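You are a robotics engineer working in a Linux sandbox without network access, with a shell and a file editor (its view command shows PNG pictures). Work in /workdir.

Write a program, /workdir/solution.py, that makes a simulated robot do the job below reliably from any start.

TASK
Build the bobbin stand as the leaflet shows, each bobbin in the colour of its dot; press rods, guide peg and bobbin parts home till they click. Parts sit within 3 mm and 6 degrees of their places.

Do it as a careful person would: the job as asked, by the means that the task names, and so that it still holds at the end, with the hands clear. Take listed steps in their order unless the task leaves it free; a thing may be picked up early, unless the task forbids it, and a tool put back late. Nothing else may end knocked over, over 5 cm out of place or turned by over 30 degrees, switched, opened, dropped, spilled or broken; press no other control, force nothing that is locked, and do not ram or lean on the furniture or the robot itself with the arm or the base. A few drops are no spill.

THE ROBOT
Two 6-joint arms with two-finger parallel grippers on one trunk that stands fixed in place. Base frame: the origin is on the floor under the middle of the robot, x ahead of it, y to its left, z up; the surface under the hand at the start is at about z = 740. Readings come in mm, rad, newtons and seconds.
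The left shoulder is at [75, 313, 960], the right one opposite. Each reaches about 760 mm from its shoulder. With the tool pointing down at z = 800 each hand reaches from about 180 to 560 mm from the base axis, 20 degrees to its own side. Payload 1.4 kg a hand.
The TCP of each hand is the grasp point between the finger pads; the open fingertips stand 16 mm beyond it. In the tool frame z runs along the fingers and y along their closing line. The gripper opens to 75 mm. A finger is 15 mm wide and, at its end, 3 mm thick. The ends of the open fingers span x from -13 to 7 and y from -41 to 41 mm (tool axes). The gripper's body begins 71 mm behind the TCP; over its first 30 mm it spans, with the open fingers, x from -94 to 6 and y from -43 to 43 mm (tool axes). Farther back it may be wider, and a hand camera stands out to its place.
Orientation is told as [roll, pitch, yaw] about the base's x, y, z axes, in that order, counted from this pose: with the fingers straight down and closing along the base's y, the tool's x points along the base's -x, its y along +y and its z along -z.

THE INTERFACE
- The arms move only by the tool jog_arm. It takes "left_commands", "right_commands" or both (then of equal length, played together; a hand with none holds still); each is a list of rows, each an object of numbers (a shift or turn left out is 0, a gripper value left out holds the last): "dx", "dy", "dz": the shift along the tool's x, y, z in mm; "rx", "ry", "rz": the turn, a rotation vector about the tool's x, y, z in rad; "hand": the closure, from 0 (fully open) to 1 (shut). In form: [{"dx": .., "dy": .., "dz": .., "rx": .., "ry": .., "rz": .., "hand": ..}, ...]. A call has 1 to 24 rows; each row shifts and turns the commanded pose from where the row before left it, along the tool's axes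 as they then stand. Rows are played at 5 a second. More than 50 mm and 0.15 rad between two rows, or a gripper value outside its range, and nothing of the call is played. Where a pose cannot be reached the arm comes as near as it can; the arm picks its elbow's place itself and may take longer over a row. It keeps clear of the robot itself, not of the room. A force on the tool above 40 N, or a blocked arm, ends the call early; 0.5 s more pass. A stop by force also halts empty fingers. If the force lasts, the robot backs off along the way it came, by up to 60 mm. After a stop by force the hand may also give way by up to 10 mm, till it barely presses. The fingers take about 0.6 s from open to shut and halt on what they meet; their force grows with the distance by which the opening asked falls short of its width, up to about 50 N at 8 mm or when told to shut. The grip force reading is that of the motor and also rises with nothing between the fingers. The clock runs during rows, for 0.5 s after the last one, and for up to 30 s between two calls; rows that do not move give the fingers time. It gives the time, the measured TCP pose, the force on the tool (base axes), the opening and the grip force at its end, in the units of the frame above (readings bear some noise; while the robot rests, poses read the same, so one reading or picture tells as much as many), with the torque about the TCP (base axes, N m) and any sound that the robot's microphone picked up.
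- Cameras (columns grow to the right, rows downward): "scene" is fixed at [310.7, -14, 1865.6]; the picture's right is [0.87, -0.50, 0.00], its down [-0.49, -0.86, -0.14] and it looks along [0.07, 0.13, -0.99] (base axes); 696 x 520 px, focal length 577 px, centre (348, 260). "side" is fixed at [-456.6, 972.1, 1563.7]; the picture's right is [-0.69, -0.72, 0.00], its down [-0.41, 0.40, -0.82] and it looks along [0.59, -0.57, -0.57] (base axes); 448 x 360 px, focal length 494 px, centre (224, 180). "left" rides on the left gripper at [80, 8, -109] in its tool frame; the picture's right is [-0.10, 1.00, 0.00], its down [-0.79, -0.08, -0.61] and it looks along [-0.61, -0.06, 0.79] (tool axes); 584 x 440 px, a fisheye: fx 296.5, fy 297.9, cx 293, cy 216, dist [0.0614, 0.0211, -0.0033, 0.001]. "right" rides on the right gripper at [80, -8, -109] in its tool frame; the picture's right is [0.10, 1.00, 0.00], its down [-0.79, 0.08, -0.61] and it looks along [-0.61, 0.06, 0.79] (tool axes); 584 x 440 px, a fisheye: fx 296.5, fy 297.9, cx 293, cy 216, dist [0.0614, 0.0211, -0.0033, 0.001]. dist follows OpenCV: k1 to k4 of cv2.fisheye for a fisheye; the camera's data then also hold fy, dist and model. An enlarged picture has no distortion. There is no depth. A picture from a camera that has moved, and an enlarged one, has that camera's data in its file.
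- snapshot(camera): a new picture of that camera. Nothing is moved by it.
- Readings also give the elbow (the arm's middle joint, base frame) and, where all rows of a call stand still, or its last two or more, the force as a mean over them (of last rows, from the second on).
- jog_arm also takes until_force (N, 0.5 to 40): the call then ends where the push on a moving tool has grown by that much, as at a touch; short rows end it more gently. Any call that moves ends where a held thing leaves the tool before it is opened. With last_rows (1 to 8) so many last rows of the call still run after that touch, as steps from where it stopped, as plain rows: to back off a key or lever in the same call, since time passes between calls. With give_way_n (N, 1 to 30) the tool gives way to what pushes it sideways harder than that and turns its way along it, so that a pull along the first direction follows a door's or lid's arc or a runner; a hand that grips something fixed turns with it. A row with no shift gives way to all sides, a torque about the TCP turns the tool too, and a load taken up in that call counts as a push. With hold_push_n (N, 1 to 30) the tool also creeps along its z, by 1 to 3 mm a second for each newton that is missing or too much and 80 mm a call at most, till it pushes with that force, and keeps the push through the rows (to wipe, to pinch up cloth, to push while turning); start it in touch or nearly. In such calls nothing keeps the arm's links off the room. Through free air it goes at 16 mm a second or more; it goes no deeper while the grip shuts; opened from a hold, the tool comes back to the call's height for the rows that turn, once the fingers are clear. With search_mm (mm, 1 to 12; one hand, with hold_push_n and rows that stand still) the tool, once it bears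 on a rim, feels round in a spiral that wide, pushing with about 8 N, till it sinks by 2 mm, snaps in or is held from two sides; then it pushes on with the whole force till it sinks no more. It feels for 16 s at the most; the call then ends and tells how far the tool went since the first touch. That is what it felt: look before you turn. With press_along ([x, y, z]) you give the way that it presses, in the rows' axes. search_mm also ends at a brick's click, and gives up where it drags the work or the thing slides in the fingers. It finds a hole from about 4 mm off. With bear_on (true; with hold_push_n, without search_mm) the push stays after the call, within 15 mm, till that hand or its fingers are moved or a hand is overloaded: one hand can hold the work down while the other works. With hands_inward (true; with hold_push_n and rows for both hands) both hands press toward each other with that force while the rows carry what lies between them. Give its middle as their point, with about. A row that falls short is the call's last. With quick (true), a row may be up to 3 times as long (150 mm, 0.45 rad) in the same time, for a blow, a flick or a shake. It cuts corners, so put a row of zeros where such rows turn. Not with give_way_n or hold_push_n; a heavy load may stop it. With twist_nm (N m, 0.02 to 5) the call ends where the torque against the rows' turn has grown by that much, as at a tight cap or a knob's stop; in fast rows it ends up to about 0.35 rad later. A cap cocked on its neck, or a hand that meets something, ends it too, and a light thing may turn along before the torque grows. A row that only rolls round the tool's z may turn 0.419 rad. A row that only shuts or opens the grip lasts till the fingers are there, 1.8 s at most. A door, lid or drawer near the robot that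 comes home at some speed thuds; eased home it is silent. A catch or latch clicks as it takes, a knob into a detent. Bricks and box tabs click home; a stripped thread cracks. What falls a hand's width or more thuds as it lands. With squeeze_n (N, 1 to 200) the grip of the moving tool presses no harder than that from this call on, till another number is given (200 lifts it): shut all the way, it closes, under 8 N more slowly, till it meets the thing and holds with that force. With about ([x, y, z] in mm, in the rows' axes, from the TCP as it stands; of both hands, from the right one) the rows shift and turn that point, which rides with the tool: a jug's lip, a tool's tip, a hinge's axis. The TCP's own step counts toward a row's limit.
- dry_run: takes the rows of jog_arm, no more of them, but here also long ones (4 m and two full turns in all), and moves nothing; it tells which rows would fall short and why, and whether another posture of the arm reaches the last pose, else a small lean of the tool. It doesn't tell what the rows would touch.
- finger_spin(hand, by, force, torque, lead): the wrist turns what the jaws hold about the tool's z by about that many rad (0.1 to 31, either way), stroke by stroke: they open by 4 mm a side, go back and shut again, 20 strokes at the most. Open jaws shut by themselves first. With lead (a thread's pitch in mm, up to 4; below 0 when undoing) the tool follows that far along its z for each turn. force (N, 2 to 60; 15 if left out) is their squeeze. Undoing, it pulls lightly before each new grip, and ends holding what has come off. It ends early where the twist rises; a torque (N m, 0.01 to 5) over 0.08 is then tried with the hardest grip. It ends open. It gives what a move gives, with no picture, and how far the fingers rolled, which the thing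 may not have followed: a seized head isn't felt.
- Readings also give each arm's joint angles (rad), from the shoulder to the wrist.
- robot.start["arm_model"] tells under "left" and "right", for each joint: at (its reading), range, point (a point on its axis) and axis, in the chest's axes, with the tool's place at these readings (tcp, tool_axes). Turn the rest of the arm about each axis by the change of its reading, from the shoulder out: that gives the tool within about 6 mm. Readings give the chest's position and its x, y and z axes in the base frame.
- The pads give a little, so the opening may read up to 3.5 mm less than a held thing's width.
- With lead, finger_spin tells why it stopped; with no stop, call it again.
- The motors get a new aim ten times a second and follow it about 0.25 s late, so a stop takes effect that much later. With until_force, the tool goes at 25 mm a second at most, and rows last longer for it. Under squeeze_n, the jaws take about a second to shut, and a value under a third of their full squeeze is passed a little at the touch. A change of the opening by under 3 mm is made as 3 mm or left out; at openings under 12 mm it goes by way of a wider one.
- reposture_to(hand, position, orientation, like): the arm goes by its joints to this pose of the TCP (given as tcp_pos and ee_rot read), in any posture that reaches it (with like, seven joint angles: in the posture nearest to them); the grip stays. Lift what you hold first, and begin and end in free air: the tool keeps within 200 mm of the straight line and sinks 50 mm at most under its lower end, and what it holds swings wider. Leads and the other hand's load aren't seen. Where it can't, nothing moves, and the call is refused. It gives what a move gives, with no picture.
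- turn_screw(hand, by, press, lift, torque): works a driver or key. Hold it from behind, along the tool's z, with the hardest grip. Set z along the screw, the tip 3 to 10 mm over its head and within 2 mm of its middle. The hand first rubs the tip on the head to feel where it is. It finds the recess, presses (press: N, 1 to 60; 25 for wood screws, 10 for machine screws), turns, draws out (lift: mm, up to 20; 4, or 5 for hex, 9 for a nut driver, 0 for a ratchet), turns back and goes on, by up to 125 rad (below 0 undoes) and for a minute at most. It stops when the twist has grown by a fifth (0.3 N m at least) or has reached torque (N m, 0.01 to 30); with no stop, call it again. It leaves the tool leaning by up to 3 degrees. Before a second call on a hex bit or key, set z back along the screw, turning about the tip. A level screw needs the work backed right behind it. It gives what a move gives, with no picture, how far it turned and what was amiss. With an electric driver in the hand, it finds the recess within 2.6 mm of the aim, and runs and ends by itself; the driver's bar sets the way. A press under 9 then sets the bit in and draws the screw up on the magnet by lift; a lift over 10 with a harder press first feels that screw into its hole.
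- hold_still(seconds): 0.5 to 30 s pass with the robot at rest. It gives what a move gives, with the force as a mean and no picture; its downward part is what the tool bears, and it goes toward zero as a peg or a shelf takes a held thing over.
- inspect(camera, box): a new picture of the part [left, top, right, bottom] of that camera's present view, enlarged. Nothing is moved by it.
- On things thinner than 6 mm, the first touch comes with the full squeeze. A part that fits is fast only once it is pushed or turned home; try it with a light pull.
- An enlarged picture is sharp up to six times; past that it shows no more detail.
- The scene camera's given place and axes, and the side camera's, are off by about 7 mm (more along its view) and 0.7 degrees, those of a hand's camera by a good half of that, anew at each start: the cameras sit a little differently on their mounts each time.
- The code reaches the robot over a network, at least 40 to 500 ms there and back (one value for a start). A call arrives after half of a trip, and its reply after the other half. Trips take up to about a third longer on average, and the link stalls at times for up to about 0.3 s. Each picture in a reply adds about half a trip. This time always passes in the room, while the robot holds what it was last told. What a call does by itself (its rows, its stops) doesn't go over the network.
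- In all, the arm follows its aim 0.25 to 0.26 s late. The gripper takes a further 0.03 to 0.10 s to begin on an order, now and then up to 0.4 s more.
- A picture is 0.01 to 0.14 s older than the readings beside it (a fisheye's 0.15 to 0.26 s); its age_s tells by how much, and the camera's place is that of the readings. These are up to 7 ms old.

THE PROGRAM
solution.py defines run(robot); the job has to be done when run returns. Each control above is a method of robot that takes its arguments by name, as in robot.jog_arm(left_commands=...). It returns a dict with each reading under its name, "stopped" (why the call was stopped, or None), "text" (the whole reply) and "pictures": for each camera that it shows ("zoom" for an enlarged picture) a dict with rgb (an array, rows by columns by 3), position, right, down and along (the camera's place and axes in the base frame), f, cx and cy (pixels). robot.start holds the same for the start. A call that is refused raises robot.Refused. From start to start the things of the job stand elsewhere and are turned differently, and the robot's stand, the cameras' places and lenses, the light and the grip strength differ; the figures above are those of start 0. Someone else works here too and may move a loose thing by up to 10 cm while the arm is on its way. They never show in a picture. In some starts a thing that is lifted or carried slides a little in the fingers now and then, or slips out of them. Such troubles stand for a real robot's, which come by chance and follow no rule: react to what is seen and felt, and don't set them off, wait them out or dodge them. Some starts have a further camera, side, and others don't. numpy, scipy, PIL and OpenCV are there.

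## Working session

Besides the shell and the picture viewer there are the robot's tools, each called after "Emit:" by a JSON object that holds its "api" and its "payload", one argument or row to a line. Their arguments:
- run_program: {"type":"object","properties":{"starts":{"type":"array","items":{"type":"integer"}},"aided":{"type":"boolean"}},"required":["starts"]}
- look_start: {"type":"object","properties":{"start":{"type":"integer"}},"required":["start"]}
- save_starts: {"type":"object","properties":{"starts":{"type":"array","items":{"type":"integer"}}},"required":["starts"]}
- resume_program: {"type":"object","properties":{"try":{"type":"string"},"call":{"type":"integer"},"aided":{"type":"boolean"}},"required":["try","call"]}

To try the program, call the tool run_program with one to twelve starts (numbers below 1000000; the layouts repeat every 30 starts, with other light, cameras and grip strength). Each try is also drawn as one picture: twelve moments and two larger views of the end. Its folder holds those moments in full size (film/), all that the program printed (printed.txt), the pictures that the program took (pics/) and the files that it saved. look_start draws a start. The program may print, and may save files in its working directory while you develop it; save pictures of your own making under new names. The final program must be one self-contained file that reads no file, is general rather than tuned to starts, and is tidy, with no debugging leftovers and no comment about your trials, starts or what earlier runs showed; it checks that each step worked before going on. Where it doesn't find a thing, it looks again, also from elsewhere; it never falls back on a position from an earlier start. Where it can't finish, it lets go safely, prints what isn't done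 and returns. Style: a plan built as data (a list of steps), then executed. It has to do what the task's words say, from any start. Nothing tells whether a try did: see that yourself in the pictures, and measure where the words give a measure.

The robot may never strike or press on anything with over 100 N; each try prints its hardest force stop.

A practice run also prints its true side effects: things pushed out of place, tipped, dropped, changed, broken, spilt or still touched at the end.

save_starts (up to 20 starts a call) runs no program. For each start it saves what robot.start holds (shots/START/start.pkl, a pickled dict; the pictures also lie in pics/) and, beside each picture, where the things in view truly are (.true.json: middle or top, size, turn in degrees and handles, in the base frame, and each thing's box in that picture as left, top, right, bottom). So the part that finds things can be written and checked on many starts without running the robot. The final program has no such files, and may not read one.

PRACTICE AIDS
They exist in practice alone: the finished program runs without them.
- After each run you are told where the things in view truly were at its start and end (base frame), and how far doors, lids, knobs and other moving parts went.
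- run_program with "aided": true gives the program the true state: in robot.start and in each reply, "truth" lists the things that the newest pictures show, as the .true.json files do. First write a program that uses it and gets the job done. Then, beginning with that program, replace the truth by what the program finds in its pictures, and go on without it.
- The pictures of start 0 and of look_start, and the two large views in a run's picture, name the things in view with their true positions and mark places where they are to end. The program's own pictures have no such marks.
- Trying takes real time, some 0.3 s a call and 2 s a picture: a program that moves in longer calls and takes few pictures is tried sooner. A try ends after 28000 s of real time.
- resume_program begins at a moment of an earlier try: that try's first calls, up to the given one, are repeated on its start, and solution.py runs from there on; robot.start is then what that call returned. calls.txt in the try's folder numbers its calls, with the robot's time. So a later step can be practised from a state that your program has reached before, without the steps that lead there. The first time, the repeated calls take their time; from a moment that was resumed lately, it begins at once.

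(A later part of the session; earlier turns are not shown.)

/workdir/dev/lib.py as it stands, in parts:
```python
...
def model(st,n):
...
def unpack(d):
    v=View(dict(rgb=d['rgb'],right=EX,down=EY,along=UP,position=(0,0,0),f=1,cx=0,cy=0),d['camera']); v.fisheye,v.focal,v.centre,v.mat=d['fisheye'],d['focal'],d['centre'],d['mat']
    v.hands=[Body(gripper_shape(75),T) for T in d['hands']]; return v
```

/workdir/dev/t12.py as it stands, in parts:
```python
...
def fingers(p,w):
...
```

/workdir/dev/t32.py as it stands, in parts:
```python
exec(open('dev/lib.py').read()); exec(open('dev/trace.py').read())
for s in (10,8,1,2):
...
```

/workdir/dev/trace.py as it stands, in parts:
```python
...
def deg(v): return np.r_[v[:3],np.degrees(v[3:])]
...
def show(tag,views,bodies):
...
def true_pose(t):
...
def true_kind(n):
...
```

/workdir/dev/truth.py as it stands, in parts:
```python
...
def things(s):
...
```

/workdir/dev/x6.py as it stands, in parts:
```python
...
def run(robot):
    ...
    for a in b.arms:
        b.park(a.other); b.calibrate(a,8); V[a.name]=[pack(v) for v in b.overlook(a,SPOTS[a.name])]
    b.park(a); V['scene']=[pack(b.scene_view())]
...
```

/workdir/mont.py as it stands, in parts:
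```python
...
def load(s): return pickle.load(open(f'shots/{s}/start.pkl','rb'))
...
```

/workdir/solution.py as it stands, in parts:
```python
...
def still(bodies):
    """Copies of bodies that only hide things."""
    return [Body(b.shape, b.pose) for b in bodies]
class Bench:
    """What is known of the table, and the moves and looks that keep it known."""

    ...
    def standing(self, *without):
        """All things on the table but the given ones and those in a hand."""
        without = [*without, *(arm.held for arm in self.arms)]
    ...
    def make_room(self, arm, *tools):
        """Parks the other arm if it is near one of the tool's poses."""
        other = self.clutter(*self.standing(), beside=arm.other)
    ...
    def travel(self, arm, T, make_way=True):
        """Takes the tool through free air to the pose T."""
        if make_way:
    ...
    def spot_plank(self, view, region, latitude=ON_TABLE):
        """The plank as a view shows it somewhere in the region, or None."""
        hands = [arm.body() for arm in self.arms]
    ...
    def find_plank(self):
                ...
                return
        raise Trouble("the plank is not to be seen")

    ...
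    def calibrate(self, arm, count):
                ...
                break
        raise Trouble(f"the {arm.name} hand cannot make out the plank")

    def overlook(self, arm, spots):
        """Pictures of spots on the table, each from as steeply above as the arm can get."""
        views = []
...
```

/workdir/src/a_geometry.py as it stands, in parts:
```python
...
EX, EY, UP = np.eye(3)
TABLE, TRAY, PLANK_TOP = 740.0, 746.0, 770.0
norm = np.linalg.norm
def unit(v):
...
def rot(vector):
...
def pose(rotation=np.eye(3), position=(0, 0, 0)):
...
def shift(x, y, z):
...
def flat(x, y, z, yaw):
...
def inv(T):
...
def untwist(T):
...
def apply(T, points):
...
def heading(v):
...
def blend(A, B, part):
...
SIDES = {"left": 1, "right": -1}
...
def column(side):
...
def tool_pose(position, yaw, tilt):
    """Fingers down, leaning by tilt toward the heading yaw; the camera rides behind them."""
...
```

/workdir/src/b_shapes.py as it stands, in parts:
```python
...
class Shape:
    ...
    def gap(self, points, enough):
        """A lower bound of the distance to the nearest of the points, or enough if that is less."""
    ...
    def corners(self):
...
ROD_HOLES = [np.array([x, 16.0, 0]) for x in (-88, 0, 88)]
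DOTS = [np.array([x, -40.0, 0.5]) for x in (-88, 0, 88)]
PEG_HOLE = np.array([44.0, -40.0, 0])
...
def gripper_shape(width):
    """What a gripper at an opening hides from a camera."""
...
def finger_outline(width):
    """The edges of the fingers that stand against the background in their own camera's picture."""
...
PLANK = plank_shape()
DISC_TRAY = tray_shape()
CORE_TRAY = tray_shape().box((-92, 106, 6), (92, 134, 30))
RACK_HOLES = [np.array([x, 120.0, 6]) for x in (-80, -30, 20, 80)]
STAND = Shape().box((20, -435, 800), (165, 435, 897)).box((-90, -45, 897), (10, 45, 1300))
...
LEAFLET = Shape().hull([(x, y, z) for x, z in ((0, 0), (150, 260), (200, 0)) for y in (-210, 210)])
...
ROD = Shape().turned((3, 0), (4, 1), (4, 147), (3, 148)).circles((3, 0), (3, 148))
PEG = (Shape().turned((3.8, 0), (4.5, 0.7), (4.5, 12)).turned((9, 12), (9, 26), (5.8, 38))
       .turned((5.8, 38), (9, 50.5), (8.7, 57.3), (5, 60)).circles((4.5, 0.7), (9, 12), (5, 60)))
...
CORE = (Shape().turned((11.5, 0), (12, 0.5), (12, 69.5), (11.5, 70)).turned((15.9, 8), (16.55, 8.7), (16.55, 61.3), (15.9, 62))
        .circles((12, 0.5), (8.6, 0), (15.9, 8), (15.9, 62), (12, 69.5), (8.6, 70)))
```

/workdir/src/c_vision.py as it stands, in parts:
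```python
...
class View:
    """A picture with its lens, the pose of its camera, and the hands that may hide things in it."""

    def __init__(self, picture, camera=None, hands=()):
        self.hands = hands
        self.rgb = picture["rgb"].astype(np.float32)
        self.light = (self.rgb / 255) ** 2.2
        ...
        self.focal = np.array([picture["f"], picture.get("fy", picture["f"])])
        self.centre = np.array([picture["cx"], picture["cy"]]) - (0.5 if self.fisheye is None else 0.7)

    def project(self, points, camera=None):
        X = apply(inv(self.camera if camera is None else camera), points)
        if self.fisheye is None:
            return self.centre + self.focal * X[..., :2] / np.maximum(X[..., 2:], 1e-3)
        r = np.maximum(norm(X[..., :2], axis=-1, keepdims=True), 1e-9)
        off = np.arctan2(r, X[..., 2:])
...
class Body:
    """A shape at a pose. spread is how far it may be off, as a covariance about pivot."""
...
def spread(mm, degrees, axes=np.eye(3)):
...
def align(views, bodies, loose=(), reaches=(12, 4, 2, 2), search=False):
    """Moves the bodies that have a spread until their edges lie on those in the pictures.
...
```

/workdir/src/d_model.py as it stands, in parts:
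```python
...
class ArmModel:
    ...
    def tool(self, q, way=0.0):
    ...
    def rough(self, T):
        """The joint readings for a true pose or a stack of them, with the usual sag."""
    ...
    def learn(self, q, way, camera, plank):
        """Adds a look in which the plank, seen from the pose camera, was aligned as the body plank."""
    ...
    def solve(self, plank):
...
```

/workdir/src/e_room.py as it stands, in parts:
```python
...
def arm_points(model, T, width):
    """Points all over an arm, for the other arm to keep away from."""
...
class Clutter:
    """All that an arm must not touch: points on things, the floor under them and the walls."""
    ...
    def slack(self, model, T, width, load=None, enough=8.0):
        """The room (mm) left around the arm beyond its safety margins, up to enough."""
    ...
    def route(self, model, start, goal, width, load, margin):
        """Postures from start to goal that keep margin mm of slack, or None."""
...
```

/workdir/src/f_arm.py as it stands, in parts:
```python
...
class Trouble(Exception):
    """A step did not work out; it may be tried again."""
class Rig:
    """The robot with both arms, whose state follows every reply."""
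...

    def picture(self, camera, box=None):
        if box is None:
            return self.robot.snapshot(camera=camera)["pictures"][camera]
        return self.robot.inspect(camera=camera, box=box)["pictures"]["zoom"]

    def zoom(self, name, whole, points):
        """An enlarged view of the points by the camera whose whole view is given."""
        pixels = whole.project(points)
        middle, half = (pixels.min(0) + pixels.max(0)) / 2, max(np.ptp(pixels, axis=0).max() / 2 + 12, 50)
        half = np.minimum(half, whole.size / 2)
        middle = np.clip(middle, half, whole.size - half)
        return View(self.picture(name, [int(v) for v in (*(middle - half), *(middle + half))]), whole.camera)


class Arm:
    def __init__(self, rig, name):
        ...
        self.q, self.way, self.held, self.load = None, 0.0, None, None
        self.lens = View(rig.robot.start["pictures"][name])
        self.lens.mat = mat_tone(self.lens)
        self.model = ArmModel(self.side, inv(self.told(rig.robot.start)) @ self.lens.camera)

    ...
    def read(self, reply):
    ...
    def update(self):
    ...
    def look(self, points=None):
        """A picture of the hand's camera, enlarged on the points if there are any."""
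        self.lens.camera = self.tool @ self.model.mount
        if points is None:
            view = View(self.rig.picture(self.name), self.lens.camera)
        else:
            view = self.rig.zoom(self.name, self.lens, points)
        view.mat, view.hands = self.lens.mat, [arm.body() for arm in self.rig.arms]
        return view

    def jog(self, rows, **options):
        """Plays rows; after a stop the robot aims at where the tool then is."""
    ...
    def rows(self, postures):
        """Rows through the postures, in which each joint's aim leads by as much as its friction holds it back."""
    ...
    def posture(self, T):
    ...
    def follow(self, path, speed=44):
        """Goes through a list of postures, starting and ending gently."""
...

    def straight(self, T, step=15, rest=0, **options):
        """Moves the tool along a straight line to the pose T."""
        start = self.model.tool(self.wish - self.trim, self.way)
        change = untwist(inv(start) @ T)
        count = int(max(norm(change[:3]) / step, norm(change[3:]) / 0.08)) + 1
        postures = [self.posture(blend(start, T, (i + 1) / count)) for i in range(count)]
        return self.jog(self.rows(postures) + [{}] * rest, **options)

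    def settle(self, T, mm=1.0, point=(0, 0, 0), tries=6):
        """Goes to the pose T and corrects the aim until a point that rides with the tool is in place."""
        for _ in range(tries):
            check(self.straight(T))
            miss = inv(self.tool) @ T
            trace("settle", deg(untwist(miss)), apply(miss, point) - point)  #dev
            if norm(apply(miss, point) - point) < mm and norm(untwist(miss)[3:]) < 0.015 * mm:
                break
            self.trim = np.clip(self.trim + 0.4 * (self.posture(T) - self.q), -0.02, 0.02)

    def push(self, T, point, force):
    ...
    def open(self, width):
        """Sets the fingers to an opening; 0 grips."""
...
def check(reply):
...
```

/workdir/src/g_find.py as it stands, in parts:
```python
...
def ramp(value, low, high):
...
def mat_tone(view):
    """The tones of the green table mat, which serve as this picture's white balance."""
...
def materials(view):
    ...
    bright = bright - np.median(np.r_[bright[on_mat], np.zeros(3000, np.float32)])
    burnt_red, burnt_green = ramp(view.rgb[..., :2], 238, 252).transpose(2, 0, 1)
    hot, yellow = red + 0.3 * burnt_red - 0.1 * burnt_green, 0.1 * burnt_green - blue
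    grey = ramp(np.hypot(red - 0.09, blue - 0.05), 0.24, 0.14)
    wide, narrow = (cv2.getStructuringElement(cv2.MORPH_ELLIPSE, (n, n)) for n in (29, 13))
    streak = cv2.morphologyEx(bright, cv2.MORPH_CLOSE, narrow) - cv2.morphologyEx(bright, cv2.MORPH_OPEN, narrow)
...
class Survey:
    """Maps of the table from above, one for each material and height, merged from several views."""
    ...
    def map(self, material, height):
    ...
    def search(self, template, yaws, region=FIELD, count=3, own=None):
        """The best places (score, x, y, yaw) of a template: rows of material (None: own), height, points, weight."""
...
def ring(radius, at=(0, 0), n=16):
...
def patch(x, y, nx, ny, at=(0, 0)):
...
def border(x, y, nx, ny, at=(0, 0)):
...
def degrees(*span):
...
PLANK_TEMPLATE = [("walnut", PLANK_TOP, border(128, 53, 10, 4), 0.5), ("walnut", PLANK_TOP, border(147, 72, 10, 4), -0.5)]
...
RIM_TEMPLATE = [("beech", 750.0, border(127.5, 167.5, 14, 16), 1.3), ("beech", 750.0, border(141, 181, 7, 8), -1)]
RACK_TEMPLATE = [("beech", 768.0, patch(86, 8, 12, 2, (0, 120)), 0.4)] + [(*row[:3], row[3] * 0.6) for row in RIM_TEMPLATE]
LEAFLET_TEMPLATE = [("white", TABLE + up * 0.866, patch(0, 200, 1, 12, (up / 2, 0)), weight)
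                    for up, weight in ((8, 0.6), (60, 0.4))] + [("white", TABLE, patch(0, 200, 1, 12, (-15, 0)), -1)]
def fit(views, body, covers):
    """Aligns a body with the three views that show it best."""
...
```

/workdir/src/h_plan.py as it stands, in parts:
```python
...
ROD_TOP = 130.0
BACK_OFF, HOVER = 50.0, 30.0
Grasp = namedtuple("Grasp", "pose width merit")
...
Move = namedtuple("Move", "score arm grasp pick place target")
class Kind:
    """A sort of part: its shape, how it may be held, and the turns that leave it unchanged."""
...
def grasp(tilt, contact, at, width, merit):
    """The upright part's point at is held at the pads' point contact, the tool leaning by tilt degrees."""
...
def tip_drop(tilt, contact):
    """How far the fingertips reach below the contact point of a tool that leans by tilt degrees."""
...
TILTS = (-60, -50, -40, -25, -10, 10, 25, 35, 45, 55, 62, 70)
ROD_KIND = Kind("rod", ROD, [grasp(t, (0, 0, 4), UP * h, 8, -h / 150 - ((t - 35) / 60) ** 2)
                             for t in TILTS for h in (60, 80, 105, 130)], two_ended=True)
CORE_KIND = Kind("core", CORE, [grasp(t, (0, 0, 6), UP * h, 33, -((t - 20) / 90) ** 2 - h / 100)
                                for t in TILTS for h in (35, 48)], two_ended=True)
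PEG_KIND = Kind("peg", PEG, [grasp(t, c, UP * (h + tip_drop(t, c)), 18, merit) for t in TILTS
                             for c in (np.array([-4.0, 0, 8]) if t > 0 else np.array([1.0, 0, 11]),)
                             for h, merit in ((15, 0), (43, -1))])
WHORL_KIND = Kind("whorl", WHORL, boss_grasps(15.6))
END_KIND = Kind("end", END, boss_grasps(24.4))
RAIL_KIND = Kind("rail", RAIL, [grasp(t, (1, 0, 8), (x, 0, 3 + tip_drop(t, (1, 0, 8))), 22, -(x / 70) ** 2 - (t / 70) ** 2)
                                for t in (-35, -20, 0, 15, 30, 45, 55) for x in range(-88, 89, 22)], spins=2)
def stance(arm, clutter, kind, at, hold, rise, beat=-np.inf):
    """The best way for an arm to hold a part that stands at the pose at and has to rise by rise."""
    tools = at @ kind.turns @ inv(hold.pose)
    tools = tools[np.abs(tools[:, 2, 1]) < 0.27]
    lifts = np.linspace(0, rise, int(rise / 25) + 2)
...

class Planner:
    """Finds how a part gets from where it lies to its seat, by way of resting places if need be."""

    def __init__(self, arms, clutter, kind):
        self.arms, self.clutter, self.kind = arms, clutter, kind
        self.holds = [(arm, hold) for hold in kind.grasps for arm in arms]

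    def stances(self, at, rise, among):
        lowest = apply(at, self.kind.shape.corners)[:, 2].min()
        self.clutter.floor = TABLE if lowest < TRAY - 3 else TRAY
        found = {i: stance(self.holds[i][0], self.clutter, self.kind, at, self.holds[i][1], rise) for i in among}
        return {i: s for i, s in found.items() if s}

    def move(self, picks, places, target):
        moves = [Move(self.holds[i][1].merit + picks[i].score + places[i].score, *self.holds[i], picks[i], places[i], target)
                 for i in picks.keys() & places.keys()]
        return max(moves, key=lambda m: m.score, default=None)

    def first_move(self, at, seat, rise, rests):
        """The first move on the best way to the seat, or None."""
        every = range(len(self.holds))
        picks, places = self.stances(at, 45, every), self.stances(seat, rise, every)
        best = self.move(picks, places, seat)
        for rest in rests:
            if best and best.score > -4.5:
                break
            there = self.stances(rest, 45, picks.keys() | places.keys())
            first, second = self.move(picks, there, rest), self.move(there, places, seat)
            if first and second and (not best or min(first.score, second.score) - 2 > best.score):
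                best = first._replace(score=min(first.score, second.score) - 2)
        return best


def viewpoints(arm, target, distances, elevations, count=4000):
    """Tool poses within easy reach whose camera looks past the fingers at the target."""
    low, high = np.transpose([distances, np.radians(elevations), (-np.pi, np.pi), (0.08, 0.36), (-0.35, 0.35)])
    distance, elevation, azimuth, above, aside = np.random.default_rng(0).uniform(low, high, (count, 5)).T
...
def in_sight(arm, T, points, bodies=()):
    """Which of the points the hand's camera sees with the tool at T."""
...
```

```bash
cd /workdir && cp -r src /tmp/src_ctx4 && python3 - <<'EOF'
def sub(f,a,b):
    s=open(f).read(); assert s.count(a)==1,(f,a,s.count(a)); open(f,'w').write(s.replace(a,b))
f='src/g_find.py'
sub(f,'''    burnt_red, burnt_green = ramp(view.rgb[..., :2], 238, 252).transpose(2, 0, 1)
    hot, yellow = red + 0.3 * burnt_red - 0.1 * burnt_green, 0.1 * burnt_green - blue
    grey = ramp(np.hypot(red - 0.09, blue - 0.05), 0.24, 0.14)
''','''    burnt = ramp(view.rgb, 238, 252).transpose(2, 0, 1)
    hot, yellow = red + 0.3 * burnt[0] - 0.1 * burnt[1], 0.1 * burnt[1] - blue
    grey = np.maximum(ramp(np.hypot(red - 0.09, blue - 0.05), 0.24, 0.14), burnt.min(0))
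''')
f='src/c_vision.py'
sub(f,'''    """A picture with its lens, the pose of its camera, and the hands that may hide things in it."""

    def __init__(self, picture, camera=None, hands=()):
        self.hands = hands
''','''    """A picture with its lens, the pose of its camera, and the hands that may hide things in it."""

    def __init__(self, picture, camera=None, hands=(), mat=None):
''')
sub(f,'''(0.5 if self.fisheye is None else 0.7)
''','''(0.5 if self.fisheye is None else 0.7)
        self.riders, self.mat = [(hand.shape, inv(self.camera) @ hand.pose) for hand in hands], mat

    @property
    def hands(self):
        return [Body(shape, self.camera @ at) for shape, at in self.riders]
''')
f='src/f_arm.py'
sub(f,'''    def picture(self, camera, box=None):
        if box is None:
            return self.robot.snapshot(camera=camera)["pictures"][camera]
        return self.robot.inspect(camera=camera, box=box)["pictures"]["zoom"]

    def zoom(self, name, whole, points):
        """An enlarged view of the points by the camera whose whole view is given."""
        pixels = whole.project(points)
        middle, half = (pixels.min(0) + pixels.max(0)) / 2, max(np.ptp(pixels, axis=0).max() / 2 + 12, 50)
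        half = np.minimum(half, whole.size / 2)
        middle = np.clip(middle, half, whole.size - half)
        return View(self.picture(name, [int(v) for v in (*(middle - half), *(middle + half))]), whole.camera)
''','''    def lens(self, name):
        view = View(self.robot.start["pictures"][name])
        view.mat = mat_tone(view)
        return view

    def look(self, name, lens, points=None):
        """A new view through the named camera's lens, enlarged on the points if there are any."""
        if points is None:
            picture = self.robot.snapshot(camera=name)["pictures"][name]
        else:
            pixels = lens.project(points)
            half = np.minimum(max(np.ptp(pixels, axis=0).max() / 2 + 12, 50), lens.size / 2)
            middle = np.clip((pixels.min(0) + pixels.max(0)) / 2, half, lens.size - half)
            box = [int(v) for v in (*(middle - half), *(middle + half))]
            picture = self.robot.inspect(camera=name, box=box)["pictures"]["zoom"]
        return View(picture, lens.camera, [arm.body() for arm in self.arms], lens.mat)
''')
sub(f,'''        self.lens = View(rig.robot.start["pictures"][name])
        self.lens.mat = mat_tone(self.lens)
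''','''        self.lens = rig.lens(name)
''')
sub(f,'''        """A picture of the hand's camera, enlarged on the points if there are any."""
        self.lens.camera = self.tool @ self.model.mount
        if points is None:
            view = View(self.rig.picture(self.name), self.lens.camera)
        else:
            view = self.rig.zoom(self.name, self.lens, points)
        view.mat, view.hands = self.lens.mat, [arm.body() for arm in self.rig.arms]
        return view
''','''        self.lens.camera = self.tool @ self.model.mount
        return self.rig.look(self.name, self.lens, points)
''')
sub(f,'''    def straight(self, T, step=15, rest=0, **options):
        """Moves the tool along a straight line to the pose T."""
        start = self.model.tool(self.wish - self.trim, self.way)
        change = untwist(inv(start) @ T)
        count = int(max(norm(change[:3]) / step, norm(change[3:]) / 0.08)) + 1
        postures = [self.posture(blend(start, T, (i + 1) / count)) for i in range(count)]
        return self.jog(self.rows(postures) + [{}] * rest, **options)

    def settle(self, T, mm=1.0, point=(0, 0, 0), tries=6):
        """Goes to the pose T and corrects the aim until a point that rides with the tool is in place."""
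        for _ in range(tries):
            check(self.straight(T))
            miss = inv(self.tool) @ T
            trace("settle", deg(untwist(miss)), apply(miss, point) - point)  #dev
            if norm(apply(miss, point) - point) < mm and norm(untwist(miss)[3:]) < 0.015 * mm:
                break
            self.trim = np.clip(self.trim + 0.4 * (self.posture(T) - self.q), -0.02, 0.02)
''','''    def straight(self, *tools, step=15, rest=0, **options):
        """Moves the tool along straight lines through the given poses."""
        postures = []
        for A, B in zip((self.model.tool(self.wish - self.trim, self.way), *tools), tools):
            change = untwist(inv(A) @ B)
            count = int(max(norm(change[:3]) / step, norm(change[3:]) / 0.08)) + 1
            postures += [self.posture(blend(A, B, (i + 1) / count)) for i in range(count)]
        return self.jog(self.rows(postures) + [{}] * rest, **options)

    def settle(self, T, mm, points=np.zeros((1, 3)), tries=6):
        """Goes to the pose T and corrects the aim until points that ride with the tool are in place."""
        for _ in range(tries):
            check(self.straight(T))
            miss = inv(self.tool) @ T
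            off = norm(apply(miss, points) - points, axis=1).max()
            trace("settle", deg(untwist(miss)), off)  #dev
            if off < mm and norm(untwist(miss)[3:]) < 0.015 * mm:
                return
            self.trim = np.clip(self.trim + 0.4 * (self.posture(T) - self.q), -0.02, 0.02)
        if off > mm + 3:
            self.wish, self.trim = self.wish, np.zeros(6)
            raise Trouble(f"something is in the way of the {self.name} hand")
''')
sub(f,"            self.wish, self.trim = self.wish, np.zeros(6)\n","            self.trim = np.zeros(6)\n")
sub('dev/lib.py',"v.hands=[Body(gripper_shape(75),T) for T in d['hands']]","v.riders=[(gripper_shape(75),inv(v.camera)@T) for T in d['hands']]")

f='src/h_plan.py'
sub(f,'''ROD_KIND = Kind("rod", ROD, [grasp(t, (0, 0, 4), UP * h, 8, -h / 150 - ((t - 35) / 60) ** 2)
                             for t in TILTS for h in (60, 80, 105, 130)], two_ended=True)
CORE_KIND = Kind("core", CORE, [grasp(t, (0, 0, 6), UP * h, 33, -((t - 20) / 90) ** 2 - h / 100)
                                for t in TILTS for h in (35, 48)], two_ended=True)
PEG_KIND = Kind("peg", PEG, [grasp(t, c, UP * (h + tip_drop(t, c)), 18, merit) for t in TILTS
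                             for c in (np.array([-4.0, 0, 8]) if t > 0 else np.array([1.0, 0, 11]),)
                             for h, merit in ((15, 0), (43, -1))])
''','''CROSSWISE = (-120, -105, -90, -75, 80, 90, 105, 120, 135)
ROD_KIND = Kind("rod", ROD, [grasp(t, (0, 0, 4), UP * h, 8, -h / 150 - ((t - 35) / 60) ** 2)
                             for t in TILTS for h in (60, 80, 105, 130)]
                + [grasp(t, (x, 0, 14), UP * h, 8, -2) for h in (74, 110)
                   for t, x in ((62, -3), (70, -3), (90, 1), (-75, 5), (-60, 5), (-50, 5))], two_ended=True)
CORE_KIND = Kind("core", CORE, [grasp(t, (0, 0, 6), UP * h, 33, -((t - 20) / 90) ** 2 - h / 100)
                                for t in TILTS for h in (35, 48)]
                 + [grasp(t, (0, 0, 6), UP * 35, 33, -1) for t in (-75, 80, 90)], two_ended=True)
PEG_KIND = Kind("peg", PEG, [grasp(t, c, UP * (h + tip_drop(t, c)), 18, merit) for t in TILTS
                             for c in (np.array([-4.0, 0, 8]) if t > 0 else np.array([1.0, 0, 11]),)
                             for h, merit in ((15, 0), (43, -1))]
                + [grasp(t, (1, 0, z), UP * h, 18, merit - (z - 11) / 4) for t in CROSSWISE for z in (11, 14)
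                   for h, merit in ((20, 0), (53, -1))])
''')
sub(f,"np.abs(tools[:, 2, 1]) < 0.27]","np.abs(tools[:, 2, 1]) < 0.6]")
s=open(f).read(); a=s.index('class Planner:'); b=s.index('def viewpoints')
s=s[:a]+'''class Planner:
    """Finds how a part gets from where it lies to its seat, by way of a resting place if need be."""

    def __init__(self, clutter, kind, holds):
        self.clutter, self.kind, self.holds = clutter, kind, holds

    def stances(self, at, rise, among, keep=99):
        lowest = apply(at, self.kind.shape.corners)[:, 2].min()
        self.clutter.floor = min(lowest, TRAY) if lowest > TABLE + 3 else min(lowest, TABLE)
        found = [(i, stance(self.holds[i][0], self.clutter, self.kind, at, self.holds[i][1], rise)) for i in among]
        return dict(sorted((f for f in found if f[1]), key=lambda f: -f[1].score - self.holds[f[0]][1].merit)[:keep])

    def move(self, picks, places, target):
        moves = [Move(self.holds[i][1].merit + picks[i].score + places[i].score, *self.holds[i], picks[i], places[i], target)
                 for i in picks.keys() & places.keys()]
        return max(moves, key=lambda m: m.score, default=None)

    def first_move(self, at, seat, rise, rests):
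        """The first move on the best way to the seat, or None."""
        picks = self.stances(at, LIFT, range(len(self.holds)))
        best = self.move(picks, self.stances(seat, rise, picks), seat)
        if not picks or best and best.score > -4.5:
            return best
        places = self.stances(seat, rise, range(len(self.holds)))
        for rest in rests():
            second = self.move(self.stances(rest, LIFT, places), places, seat)
            if second and (not best or second.score - 2 > best.score):
                first = self.move(picks, self.stances(rest, LIFT, picks), rest)
                if first and (not best or min(first.score, second.score) - 2 > best.score):
                    best = first._replace(score=min(first.score, second.score) - 2)
            if best and best.score > -4.5:
                break
        return best


'''+s[b:]
s=s.replace("BACK_OFF, HOVER = 50.0, 30.0","BACK_OFF, HOVER, LIFT = 50.0, 30.0, 45.0")
open(f,'w').write(s)
EOF
cat > src/hh_lies.py <<'EOF'


# ------------------------------------------------------ how loose parts rest

Lie = namedtuple("Lie", "pose yaws template")
ON_SIDE = pose(rot(EY * np.pi / 2))
HUB, DISC_FACE, AROUND_DISC = ring(8.5, n=8), ring(24), ring(37)
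LIES = {
    WHORL_KIND: [Lie(np.eye(4), [0], [(None, 762, DISC_FACE, 1), (None, 762, AROUND_DISC, -0.8), ("white", 774, HUB, -0.7)])],
    END_KIND: [Lie(np.eye(4), [0], [(None, 762, DISC_FACE, 0.6), (None, 762, AROUND_DISC, -0.8), ("white", 774, HUB, 0.5)])],
    CORE_KIND: [Lie(np.eye(4), [0], [(None, 805, ring(12.5), 1), (None, 805, ring(26), -1)]),
                Lie(shift(-35, 0, 16.5) @ ON_SIDE, degrees(0, 180, 7.5),
                    [(None, 762, np.r_[patch(22, 11, 5, 3), patch(31, 6, 2, 2)], 1), (None, 762, border(41, 23, 6, 3), -1)])],
    PEG_KIND: [Lie(shift(-30, 0, 9) @ ON_SIDE, degrees(0, 360, 10),
                   [("ivory", 756, np.r_[patch(4, 5, 2, 2, (-11, 0)), patch(3, 5, 2, 2, (23, 0)), patch(6, 2, 3, 2, (6, 0))], 1),
                    ("ivory", 756, border(31, 15, 7, 2, (5, 0)), -1)])],
    RAIL_KIND: [Lie(np.eye(4), degrees(0, 180, 2), [("beech", 762, patch(101, 7, 14, 2), 1), ("beech", 762, patch(95, 20, 10, 2), -0.6),
                                                    ("beech", 762, patch(113, 5, 2, 2), -0.4)])],
    ROD_KIND: [Lie(shift(-74, 0, 4) @ ON_SIDE, degrees(0, 180, 2), [("steel", 748, patch(70, 1.5, 14, 2), 1),
                                                                    ("steel", 748, border(84, 12, 10, 1), -1)])]}
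EOF
cat > src/i_bench.py <<'EOF'


# ----------------------------------------------------------------- the bench

Tray = namedtuple("Tray", "shape template middle wall kinds")
TRAYS = {"left": Tray(DISC_TRAY, RIM_TEMPLATE, (415, 405), 290, (WHORL_KIND, END_KIND)),
         "right": Tray(CORE_TRAY, RACK_TEMPLATE, (390, -290), -245, (PEG_KIND, ROD_KIND, CORE_KIND, RAIL_KIND))}
PLANK_FEATURES = np.array([*ROD_HOLES, *DOTS, PEG_HOLE, *(PLANK.corners[PLANK.corners[:, 2] == 0])])
ON_TABLE = spread((6, 6, 0.1), (0.02, 0.02, 3))
ABOVE_ALL = 905.0


class Part(Body):
    """A part to be fitted. While it is lost, its pose is the last one known, if any."""

    def __init__(self, kind, colour, at=None):
        super().__init__(kind.shape, at, pivot=kind.middle)
        self.kind, self.colour, self.lost, self.seated, self.views = kind, colour, at is None, False, []

    def __str__(self):
        return f"{self.colour or ''} {self.kind.name}".strip()

    @property
    def middle(self):
        return apply(self.pose, self.kind.middle)


def around(points, reach):
    points = np.atleast_2d(points)[:, :2]
    return np.array([points.min(0) - reach, points.max(0) + reach])


def still(bodies):
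    """Copies of bodies that only hide things."""
    return [Body(b.shape, b.pose) for b in bodies]


class Bench:
    """What is known of the table, and the moves and looks that keep it known."""

    def __init__(self, rig, parts):
        self.rig, self.arms, self.parts, self.scene = rig, rig.arms, parts, rig.lens("scene")
        self.plank, self.fixtures = None, {"stand": Body(STAND, np.eye(4))}
        left, right = (arm.tool[1, 3] for arm in self.arms)
        self.walls = {"right": min(-425, right - 70), "left": max(600, left + 70)}

    def standing(self, *without):
        """All things on the table but the given ones and those in a hand."""
        without = [None, *without, *(arm.held for arm in self.arms)]
        return [b for b in (self.plank, *self.fixtures.values(), *self.parts) if b not in without and b.pose is not None]

    def built(self):
        return [part for part in self.parts if part.seated]

    def loose(self):
        return [part for part in self.parts if not part.seated and all(part is not arm.held for arm in self.arms)]

    def clutter(self, *without, beside=None):
        points = [apply(b.pose, b.shape.skin) for b in self.standing(*without)]
        if beside:
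            points.append(arm_points(beside.model, beside.tool, beside.width))
            if beside.load:
                points.append(apply(beside.tool @ beside.load.pose, beside.load.shape.skin))
        floor = TRAY if TRAYS.keys() <= self.fixtures.keys() else ABOVE_ALL
        return Clutter(np.vstack(points), sorted(self.walls.values()), floor)

    def support(self, x, y):
        """The height of the surface at a spot."""
        tops = [(self.plank, (135, 60), PLANK_TOP)] + [(self.fixtures.get(name), (130, 170), TRAY) for name in TRAYS]
        return next((z for body, size, z in tops if body and (np.abs(apply(inv(body.pose), (x, y, z))[:2]) < size).all()), TABLE)

    def rests(self, part):
        """Poses in which a part could be set down, on free spots that are handy for both arms."""
        points = self.clutter(part).points
        spots = patch(150, 400, 16, 41, (450, 50))
        spots = spots[spots[:, 1] > self.walls["right"] + 120]
        room = cdist(spots, points[points[:, 2] < 950, :2]).min(1)
        effort = np.max([norm(spots - column(side)[:2], axis=1) for side in SIDES.values()], 0) - 3 * np.minimum(room, 80)
        effort[room < 30] = np.inf
        for _ in range(12):
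            if np.isinf(effort).all():
                return
            x, y = spots[effort.argmin()]
            effort[norm(spots - (x, y), axis=1) < 70] = np.inf
            for lie in LIES[part.kind]:
                for yaw in lie.yaws[::len(lie.yaws) // 9 + 1]:
                    at = flat(x, y, self.support(x, y), yaw) @ lie.pose
                    if part.shape.gap(apply(inv(at), points), 12) >= 12:
                        yield at

    # Moving about

    def way_to(self, arm, T, margin):
        return self.clutter(beside=arm.other).route(arm.model, arm.q, arm.posture(T), arm.width, arm.load, margin)

    def make_room(self, arm, *tools):
        """Parks the other arm if it is near one of the tool's poses."""
        other = arm.other
        crowded, alone = (Clutter(points, (-np.inf, np.inf), 0)
                          for points in (arm_points(other.model, other.tool, other.width), np.zeros((0, 3))))
        if any(crowded.slack(arm.model, T, 75, arm.load, 14) < alone.slack(arm.model, T, 75, arm.load, 14) for T in tools):
            self.park(other)

    def travel(self, arm, T, make_way=True):
        """Takes the tool through free air to the pose T."""
        if make_way:
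            self.make_room(arm, T)
        for margin in (20, 12, 6):
            path = self.way_to(arm, T, margin)
            if path:
                return check(arm.follow(path))
            if make_way:
                self.park(arm.other)
        raise Trouble(f"there is no free way for the {arm.name} arm")

    def park(self, arm):
        T = tool_pose((310, 310 * arm.side, 1010), 0, 0.45)
        if norm(arm.tool[:3, 3] - T[:3, 3]) > 25:
            self.travel(arm, T, make_way=False)

    def overlook(self, arm, spots):
        """Pictures of spots on the table, each from as steeply above as the arm can get."""
        views = []
        for x, y in spots:
            target, clutter = np.array([x, y, TRAY]), self.clutter(beside=arm.other)
            clutter.floor = ABOVE_ALL
            tools = viewpoints(arm, target, (260, 400), (40, 90), 2000)
            sight = target - (tools @ arm.model.mount)[:, :3, 3]
            effort = np.abs(arm.model.rough(tools) - arm.q).max(1)
            for T in tools[np.argsort(norm(sight[:, :2], axis=1) + 0.5 * norm(sight, axis=1) + 40 * effort)]:
                if clutter.slack(arm.model, T, arm.width, enough=20) >= 20:
                    self.travel(arm, T)
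                    views.append(arm.look())
                    break
        return views

    def watch(self, arm, points, passes):
        """Puts the hand where it sees the points beside the other hand, which is at the first of the poses it passes."""
        holder, middle = arm.other, points.mean(0)
        tools = np.r_[[arm.tool], viewpoints(arm, middle, (170, 420), (10, 55), 12000)]
        sight = middle - (tools @ arm.model.mount)[:, :3, 3]
        hopes = 2 * np.abs(unit(sight[:, :2]) @ unit(holder.tool[:2, 1])) - norm(sight, axis=1) / 300 - np.abs(unit(sight)[:, 2])
        hopes[0] += 0.4
        clutter = self.clutter(beside=holder)
        clutter.points = np.vstack([clutter.points, *(arm_points(holder.model, T, 60) for T in passes)])
        covers = [Body(gripper_shape(round(holder.width)), passes[0]), *self.standing()]
        features, good = apply(self.plank.pose, PLANK_FEATURES), []
        for i in np.argsort(-np.nan_to_num(hopes, nan=-9)):
            if len(good) >= 60 or len(good) >= 4 and sorted(good)[-4][0] > hopes[i]:
                break
            if clutter.slack(arm.model, tools[i], arm.width, enough=20) >= (20 if i else 12):
                hidden = 1 - in_sight(arm, tools[i], points, covers).mean()
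                good.append((hopes[i] - 3 * hidden - 0.1 * max(8 - in_sight(arm, tools[i], features).sum(), 0), i))
        for hope, i in sorted(good, reverse=True)[:6]:
            trace("watch", hope, i, tools[i][:3, 3])  #dev
            path = i and self.way_to(arm, tools[i], 14)
            if path:
                check(arm.follow(path))
            if path or i == 0:
                return

    # The plank, and the arms' errors

    def spot_plank(self, view, region, latitude=ON_TABLE):
        """The plank as a view shows it somewhere in the region, or None."""
        score, x, y, yaw = Survey([view]).search(PLANK_TEMPLATE, degrees(0, 360, 4), region, 1)[0]
        plank = Body(PLANK, flat(x, y, PLANK_TOP, yaw), latitude)
        covers = [Body(p.shape, plank.pose @ inv(self.plank.pose) @ p.pose) for p in self.built()]
        align([view], [plank, *covers], reaches=(14, 5, 3, 2), search=True)
        trace("plank", score, plank.match, plank.seen)  #dev
        return plank if plank.seen > 60 and plank.match > (0.6 if score > 0.45 else 0.75) else None

    def find_plank(self):
        """Looks for the plank from above, moving the arms aside if they hide it; tells whether it has moved."""
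        for arm in (None, *self.arms):
            if arm:
                self.park(arm)
            plank = self.spot_plank(self.rig.look("scene", self.scene), [(180, -280), (700, 380)])
            if plank and (plank.seen * plank.match > 100 or arm is self.arms[-1]):
                break
        else:
            raise Trouble("the plank is not to be seen")
        self.plank = self.plank or Body(PLANK, plank.pose)
        move = plank.pose @ inv(self.plank.pose)
        features = apply(self.plank.pose, PLANK_FEATURES)
        trace("  plank moved by", norm(apply(move, features) - features, axis=1).max())  #dev
        if norm(apply(move, features) - features, axis=1).max() < 3:
            return False
        for body in (self.plank, *self.built()):
            body.pose = move @ body.pose
        return True

    def find_leaflet(self):
        x0, y0 = self.plank.pose[:2, 3]
        survey = Survey([self.rig.look("scene", self.scene)])
        score, x, y, yaw = survey.search(LEAFLET_TEMPLATE, degrees(-24, 25, 3), [(x0 + 140, -250), (900, 400)], 1)[0]
        self.fixtures["leaflet"] = Body(LEAFLET, flat(x - 5, y, TABLE, yaw) if score > 0.5 else shift(x0 + 165, y0, TABLE))

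    def fit_mount(self, arm):
        """Finds how the camera sits on the hand from the fingers' edges in its picture; tells how well."""
        view = arm.look()
        fingers, view.riders = Body(finger_outline(arm.width), arm.tool, spread(3, 0.5)), []
        align([view], [fingers], reaches=(20, 6, 3, 2), search=True)
        trace("mount", arm.name, fingers.match, deg(untwist(inv(arm.tool) @ fingers.pose)))  #dev
        return fingers.match, inv(fingers.pose) @ view.camera

    def calibrate(self, arm, count=8):
        """Learns the arm's errors by looking at the plank from unlike postures."""
        self.park(arm.other)
        arm.model.looks, mounts = [], []
        features = apply(self.plank.pose, PLANK_FEATURES)
        tools = viewpoints(arm, self.plank.pose[:3, 3], (240, 400), (25, 88))
        postures = arm.model.rough(tools) * (1.5, 1.5, 1.5, 1, 1, 0.7)
        novelty = 99 - np.abs(tools[:, 2, 3] - 1000) / 100
        clutter = self.clutter(beside=arm.other)
        while len(arm.model.looks) < count:
            i = novelty.argmax()
            if novelty[i] <= 0 or len(mounts) > len(arm.model.looks) + 4:
                raise Trouble(f"the {arm.name} hand cannot make out the plank")
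            novelty[i] = 0
            if in_sight(arm, tools[i], features).sum() < 9 or clutter.slack(arm.model, tools[i], 75, enough=25) < 25:
                continue
            novelty = np.minimum(novelty, norm(postures - postures[i], axis=1))
            self.travel(arm, tools[i])
            mounts.append(self.fit_mount(arm))
            arm.model.mount = max(mounts, key=lambda m: m[0])[1]
            view = arm.look()
            seen = self.spot_plank(view, around(self.plank.pose[:3, 3], 70), spread(8, 3))
            if seen:
                arm.model.learn(arm.q, arm.way, view.camera, seen)
                misfit = arm.model.solve(self.plank.pose)
                trace("calibrate", arm.name, deg(untwist(inv(self.plank.pose) @ seen.pose)), misfit)  #dev
                arm.update()
        self.fixtures["stand"].pose = shift(*np.mean([a.model.values[:2] for a in self.arms if a.model.looks], 0), 0)

    # The trays and the loose parts

    def survey(self, arm, spots=(), sought=(), guesses=()):
        """Finds the tray on an arm's side with its parts, and looks for the sought parts at further spots too."""
        tray, yaws = TRAYS[arm.name], degrees(0, 360, 2)
        covers = [b for b in (self.fixtures["stand"], self.fixtures["leaflet"], self.plank)]
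        self.park(arm.other)
        arm.open(75)
        views = self.overlook(arm, [*spots, tray.middle])
        _, x, y, _ = Survey(views, covers).search(tray.template, yaws, around(tray.middle, 170), 1)[0]
        views += self.overlook(arm, np.add([(-100, 100), (-100, -100), (80, -100), (80, 100)], (x, y)))
        score, x, y, yaw = Survey(views, covers).search(tray.template, yaws, around(tray.middle, 220), 1)[0]
        found = Body(tray.shape, flat(x, y, TABLE, yaw), spread((4, 4, 0.5), (0.1, 0.1, 1.5)))
        fit(views, found, covers)
        trace("tray", score, found.match, x, y, np.degrees(yaw))  #dev
        if score < 0.4 or found.match < 0.5:
            raise Trouble(f"the {arm.name} tray is not to be seen")
        self.fixtures[arm.name], self.walls[arm.name] = Body(tray.shape, found.pose), y + tray.wall
        region = around([(x - 130, y - 130), (x + 130, y + 130), *spots], 170)
        if tray.shape is CORE_TRAY:
            guesses = [*guesses, *(Part(ROD_KIND, None, found.pose @ shift(*hole)) for hole in RACK_HOLES)]
        parts = [p for p in self.loose() if p in sought or p.kind in tray.kinds
                 and (p.lost or ((p.middle[:2] > region[0]) & (p.middle[:2] < region[1])).all())]
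        self.recognise(views, region, parts, guesses)

    def recognise(self, views, region, parts, guesses):
        """Gives each of the parts the best place in the region at which its colours and edges show."""
        covers = still([*self.fixtures.values(), *self.built()])
        survey, scored = Survey(views, covers), [(1.0, guess) for guess in guesses]
        for kind, colour in dict.fromkeys((p.kind, p.colour) for p in parts):
            for lie in LIES[kind]:
                for score, x, y, yaw in survey.search(lie.template, lie.yaws, region, 3, colour):
                    turns = (0, np.pi) if kind is PEG_KIND else (0,)
                    scored += [(score, Part(kind, colour, flat(x, y, self.support(x, y), yaw + turn) @ lie.pose))
                               for turn in turns if score > 0.5]
        for _, guess in scored:
            guess.spread = spread((4, 4, 3), 10 if guess.kind is PEG_KIND else 2 if guess.kind is ROD_KIND else 5)
            fit(views, guess, covers)
        for part in parts:
            part.lost = True
        for score, guess in sorted(scored, key=lambda s: -s[0] - s[1].match):
            part = next((p for p in parts if p.lost and str(p) == str(guess)), None)
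            taken = any(norm(p.middle - guess.middle) < 22 for p in self.parts if not p.lost)
            trace("  guess", str(guess), score, guess.match, guess.middle, "taken" if taken else "" if part else "spare")  #dev
            if part and not taken and guess.match > 0.45:
                part.pose, part.lost, part.views = guess.pose, False, []
        show("survey", views, [*(Body(p.shape, p.pose, 1) for p in parts if not p.lost), *covers])  #dev

    def hunt(self, part, guesses):
        """Looks for a lost part near where it last was, then all over the table."""
        near = next(t.middle for t in TRAYS.values() if part.kind in t.kinds) if part.pose is None else part.middle[:2]
        arms = sorted(self.arms, key=lambda arm: norm(near - column(arm.side)[:2]))
        rounds = [(arms[0], ring(70, near, 3))]
        rounds += [(arm, patch(150, 230, 3, 3, (400, 220 * arm.side))) for arm in arms]
        for arm, spots in rounds:
            self.survey(arm, spots, [part], copy.deepcopy(guesses))
            if not part.lost:
                return
        raise Trouble(f"the {part} is not to be found")

    def sharpen(self, arm, part, mm, turn):
        """Corrects the pose of a part from where the hand now is."""
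        view = arm.look(apply(part.pose, part.shape.corners))
        probe = Body(part.shape, part.pose, spread(mm, turn), part.kind.middle)
        bodies, older = [probe, *still(self.standing(part))], part.views[-2:]
        align([view], bodies, reaches=(24, 8, 3), search=True)
        match = probe.match
        align([view, *older], bodies, [([v], spread(0.8, 0.2)) for v in older], reaches=(8, 3, 2))
        trace("sharpen", str(part), match, probe.match, probe.seen, deg(untwist(inv(part.pose) @ probe.pose)))  #dev
        show("sharpen", [view], bodies)  #dev
        if match < 0.35:
            part.lost = True
            raise Trouble(f"the {part} is not where it was")
        part.pose = probe.pose
        part.views.append(view)

    def check_neighbours(self, arm, part):
        """Makes sure that the loose parts which the hand sees around a part have stayed in place."""
        view = arm.look()
        for other in self.loose():
            if other is not part and not other.lost and norm(other.middle - part.middle) < 180:
                probe = Body(other.shape, other.pose, spread(2, 1.5), other.kind.middle)
                align([view], [probe, *still(self.standing(other))], reaches=(10, 3, 2), search=True)
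                trace("  neighbour", str(other), probe.match, probe.seen)  #dev
                if probe.seen > 40 and probe.match < 0.3:
                    part.lost = other.lost = True
                    raise Trouble(f"the {other} is not where it was")
EOF
cat > dev/t33.py <<'EOF'
# offline planner test on the saved layouts
exec(open('dev/lib.py').read()); exec(open('dev/trace.py').read())
from truth import things
def trace(*a): pass
class R: pass
tl=lambda T: round(np.degrees(np.arctan2(-T[2,0],-T[2,2])))
for s in map(int,sys.argv[1:]):
    r=R(); r.start=pickle.load(open(f'shots/{s}/start.pkl','rb')); T=things(s); rng=np.random.default_rng(s)
    if s==0: T.append(dict(name='bobbin core tray',centre=[328,-178,755],yaw=-93))
    b=Bench(Rig(r),[]); b.plank=Body(PLANK,true_pose([t for t in T if 'plank' in t['name']][0])); b.rig.look=lambda *a: b.scene; b.find_leaflet()
    for t in T:
        k=true_kind(t['name'])
        if k: b.parts.append(Part(k,t['name'].split()[0] if k in (WHORL_KIND,CORE_KIND,END_KIND) else None,true_pose(t)))
        elif 'tray' in t['name']: n='right' if 'core' in t['name'] else 'left'; b.fixtures[n]=Body(TRAYS[n].shape,true_pose(t)); b.walls[n]=t['centre'][1]+TRAYS[n].wall
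    if 'right' not in b.fixtures:
        rods=np.array([p.middle for p in b.parts if p.kind is ROD_KIND]); 
        if len(rods)<3: print(s,'no right tray'); continue
        rods=rods[np.argsort(-rods[:,1])]; y=heading(rods[-1]-rods[0]); M=flat(*rods[1,:2],740,y)@shift(30,-120,0); b.fixtures['right']=Body(CORE_TRAY,M); b.walls['right']=M[1,3]-245
    out=[]; t0=time.time()
    for st in PLAN:
        c=[p for p in b.parts if p.kind is st.kind and p.colour==st.colour and not p.seated]
        seat=b.plank.pose@shift(*st.seat)
        if not c: out.append('?'); p=Part(st.kind,st.colour,seat); p.seated=True; b.parts.append(p); continue
        p=max(c,key=lambda p:p.middle[1]); txt=''
        for _ in range(3):
            t=time.time(); m=Planner(b.clutter(p),p.kind,[(a,g) for g in p.kind.grasps for a in b.arms]).first_move(p.pose,seat,st.gates[0]-st.seat[2]+HOVER,lambda:b.rests(p))
            if not m: txt+='NONE'; break
            txt+=f"{m.arm.name[0].upper()}{tl(m.pick.tool)}/{tl(m.place.tool)}({m.score:.0f}{',%ds'%(time.time()-t) if time.time()-t>5 else ''})"
            if m.target is seat: break
            p.pose=m.target; txt+='>'
        out.append(p.kind.name[:2]+':'+txt); p.pose=seat; p.seated=True
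    print(s,round(time.time()-t0),' '.join(out),flush=True)
EOF
(python3 dev/t33.py 0 1 2 3 4 5 6 7 8 9 > /tmp/o1 2>&1 & python3 dev/t33.py 10 11 12 13 14 15 16 17 18 19 > /tmp/o2 2>&1; wait); cat /tmp/o1 /tmp/o2
```

```text
0 29 pe:R-20/70(-3) ro:L35/35(-1) ro:L35/35(-1) ro:R35/35(-1) wh:L-15/-15(-1) wh:L-15/-15(-1) wh:L-15/-15(-1) co:R-28/62(-1) co:R-28/62(-1) co:R-28/62(-1) en:L15/15(-0) en:L15/15(-0) en:L15/15(-0) ra:L30/30(-1)
1 22 pe:NONE ro:R55/55(-1) ro:R55/55(-1) ro:R55/55(-1) wh:L-15/-15(-1) wh:L-25/-25(-1) wh:L55/55(-1) co:R-28/62(-1) co:R-20/70(-1) co:R-35/55(-1) en:L15/15(-0) en:L11/15(-0) en:L24/25(-0) ra:R30/30(-1)
2 28 pe:R2/15(-4,5s)>L30/-60(-2) ro:L55/55(-1) ro:L55/55(-1) ro:R55/55(-1) wh:L-35/-35(-1) wh:L-25/-25(-1) wh:L-15/-15(-1) co:R-20/70(-2) co:R-20/70(-1) co:R-35/55(-1) en:L24/25(-0) en:L15/15(-0) en:L13/15(-0) ra:L45/45(-1)
3 18 pe:R-18/62(-1) ro:R55/55(-1) ro:R55/55(-1) ro:R55/55(-1) wh:R55/55(-1) wh:R55/55(-1) wh:L-25/-25(-1) co:R40/-50(-3) co:R-20/70(-1) co:R-20/70(-1) en:R36/35(-0) en:L23/25(-0) en:L15/15(-0) ra:R-20/-20(-3)
4 26 pe:R-28/62(-1) ro:R55/55(-1) ro:R55/55(-1) ro:R55/55(-1) wh:L-15/-15(-1) wh:L55/55(-1) wh:L55/55(-1) co:R-20/70(-1) co:R-20/70(-2) co:R50/-40(-4)>R45/45(-0) en:L15/15(-0) en:L23/25(-0) en:L35/35(-0) ra:R-35/-35(-2)
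5 23 pe:NONE ro:R55/55(-1) ro:L55/55(-1) ro:R55/55(-1) wh:L-25/-25(-1) wh:L55/55(-1) wh:L55/55(-1) co:R-20/70(-1) co:L45/45(-0) co:R-28/62(-1) en:L15/15(-0) en:L15/15(-0) en:L25/25(-0) ra:R30/30(-1)
6 20 pe:R50/-40(-3) ro:L55/55(-1) ro:L55/55(-1) ro:R55/55(-1) wh:L-35/-35(-1) wh:L55/55(-1) wh:L55/55(-1) co:R-20/70(-1) co:R-20/70(-1) co:R-35/55(-1) en:L21/25(-0) en:L17/15(-0) en:L15/15(-0) ra:R30/30(-1)
7 60 pe:R3/0(-5,40s)>L-28/62(-2) ro:R55/55(-1) ro:R55/55(-1) ro:R55/55(-1) wh:L55/55(-1) wh:L-25/-25(-1) wh:L-15/-15(-1) co:R-20/70(-1) co:R-20/70(-2) co:R-35/55(-1) en:L25/25(-0) en:L23/25(-0) en:L15/15(-0) ra:L45/45(-4)
8 31 pe:R-10/-10(-4,6s)>L40/-50(-2) ro:R55/55(-1) ro:R55/55(-1) ro:R55/55(-1) wh:L-15/-15(-1) wh:L-15/-15(-1) wh:L55/55(-1) co:R-20/70(-1) co:R-20/70(-1) co:L25/25(-0) en:L13/15(-0) en:L22/15(-0) en:L27/25(-0) ra:L45/45(-1)
9 62 pe:R0/0(-5,37s)>R-20/70(-2) ro:R55/55(-1) ro:R55/55(-1) ro:R55/55(-1) wh:L-25/-25(-1) wh:L55/55(-1) wh:L55/55(-1) co:R-35/55(-1) co:R-20/70(-1) co:R-35/55(-1) en:L15/15(-0) en:L23/25(-0) en:L35/35(-1) ra:R15/15(-1)
10 25 pe:R50/-40(-1) ro:R55/55(-1) ro:R55/55(-1) ro:R55/55(-1) wh:L-15/-15(-1) wh:L-15/-15(-1) wh:L55/55(-1) co:R-20/70(-1) co:R25/25(-1) co:R-20/70(-1) en:R35/35(-0) en:L15/15(-0) en:L25/25(-0) ra:L45/45(-1)
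11 29 pe:R15/15(-3,6s)>L-28/62(-1) ro:L55/55(-1) ro:L55/55(-1) ro:R70/70(-1) wh:L-25/-25(-1) wh:L55/55(-1) wh:L55/55(-1) co:R-28/62(-1) co:R-20/70(-1) co:L30/-60(-3) en:L15/15(-0) en:L25/25(-0) en:L35/35(-0) ra:L45/45(-1)
12 26 pe:L29/-50(-1) ro:L55/55(-1) ro:R55/55(-1) ro:R55/55(-1) wh:L-35/-35(-1) wh:L-15/-15(-1) wh:L-15/-15(-1) co:R-20/70(-1) co:R-35/55(-1) co:R-35/55(-1) en:L-35/-35(-1) en:L15/15(-0) en:L15/15(-0) ra:L45/45(-1)
13 19 pe:NONE ro:L55/55(-1) ro:L55/55(-1) ro:R55/55(-1) wh:L55/55(-1) wh:L55/55(-1) wh:L-15/-15(-1) co:NONE co:R-20/70(-2) co:R30/-60(-3) en:L34/35(-0) en:L25/25(-0) en:L16/15(-0) ra:R30/30(-1)
14 36 pe:R0/0(-4,7s)>L30/-60(-2) ro:R35/35(-1) ro:R55/55(-1) ro:R55/55(-1) wh:L-15/-15(-1) wh:L-15/-15(-1) wh:R55/55(-1) co:R-28/62(-1) co:R-28/62(-1) co:R-35/55(-1) en:L6/15(-0) en:L15/15(-0) en:L24/25(-0) ra:L45/45(-1)
15 58 pe:R0/0(-6,39s)>R30/-60(-1) ro:R55/55(-1) ro:R55/55(-1) ro:R55/55(-1) wh:L-15/-15(-1) wh:L55/55(-1) wh:L55/55(-1) co:R-35/55(-1) co:R-20/70(-4) co:R-35/55(-1) en:L15/15(-0) en:L25/25(-0) en:L32/35(-0) ra:R0/0(-4)>L30/30(-2)
16 65 pe:R4/15(-5,42s)>L40/-50(-2) ro:R35/35(-1) ro:R55/55(-1) ro:R55/55(-1) wh:L-15/-15(-1) wh:L-25/-25(-1) wh:L55/55(-1) co:R-35/55(-1) co:R40/-50(-3) co:R-35/55(-2) en:L12/15(-0) en:L17/15(-0) en:L28/25(-0) ra:L45/45(-1)
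17 17 pe:R-20/70(-2) ro:R35/35(-1) ro:R35/35(-1) ro:R35/35(-1) wh:L55/55(-1) wh:L55/55(-1) wh:L55/55(-1) co:R40/-50(-2) co:R40/-50(-2) co:R-35/55(-1) en:R27/25(-0) en:L42/35(-0) en:L33/35(-0) ra:R15/15(-1)
18 23 pe:R30/-60(-3) ro:R35/35(-1) ro:R35/35(-1) ro:R35/35(-1) wh:L-15/-15(-1) wh:L-15/-15(-1) wh:L-25/-25(-1) co:R-20/70(-3) co:NONE co:R49/-40(-3) en:L17/15(-0) en:L16/15(-0) en:L25/25(-0) ra:R15/15(-1)
19 27 pe:R0/0(-4,7s)>R50/-40(-2) ro:R55/55(-1) ro:R55/55(-1) ro:R55/55(-1) wh:L-35/-35(-1) wh:L55/55(-1) wh:L55/55(-1) co:R-20/70(-1) co:R-20/70(-1) co:R-28/62(-2) en:L27/25(-0) en:L23/25(-0) en:L42/42(-0) ra:R0/0(-3)>L30/30(-1)
```

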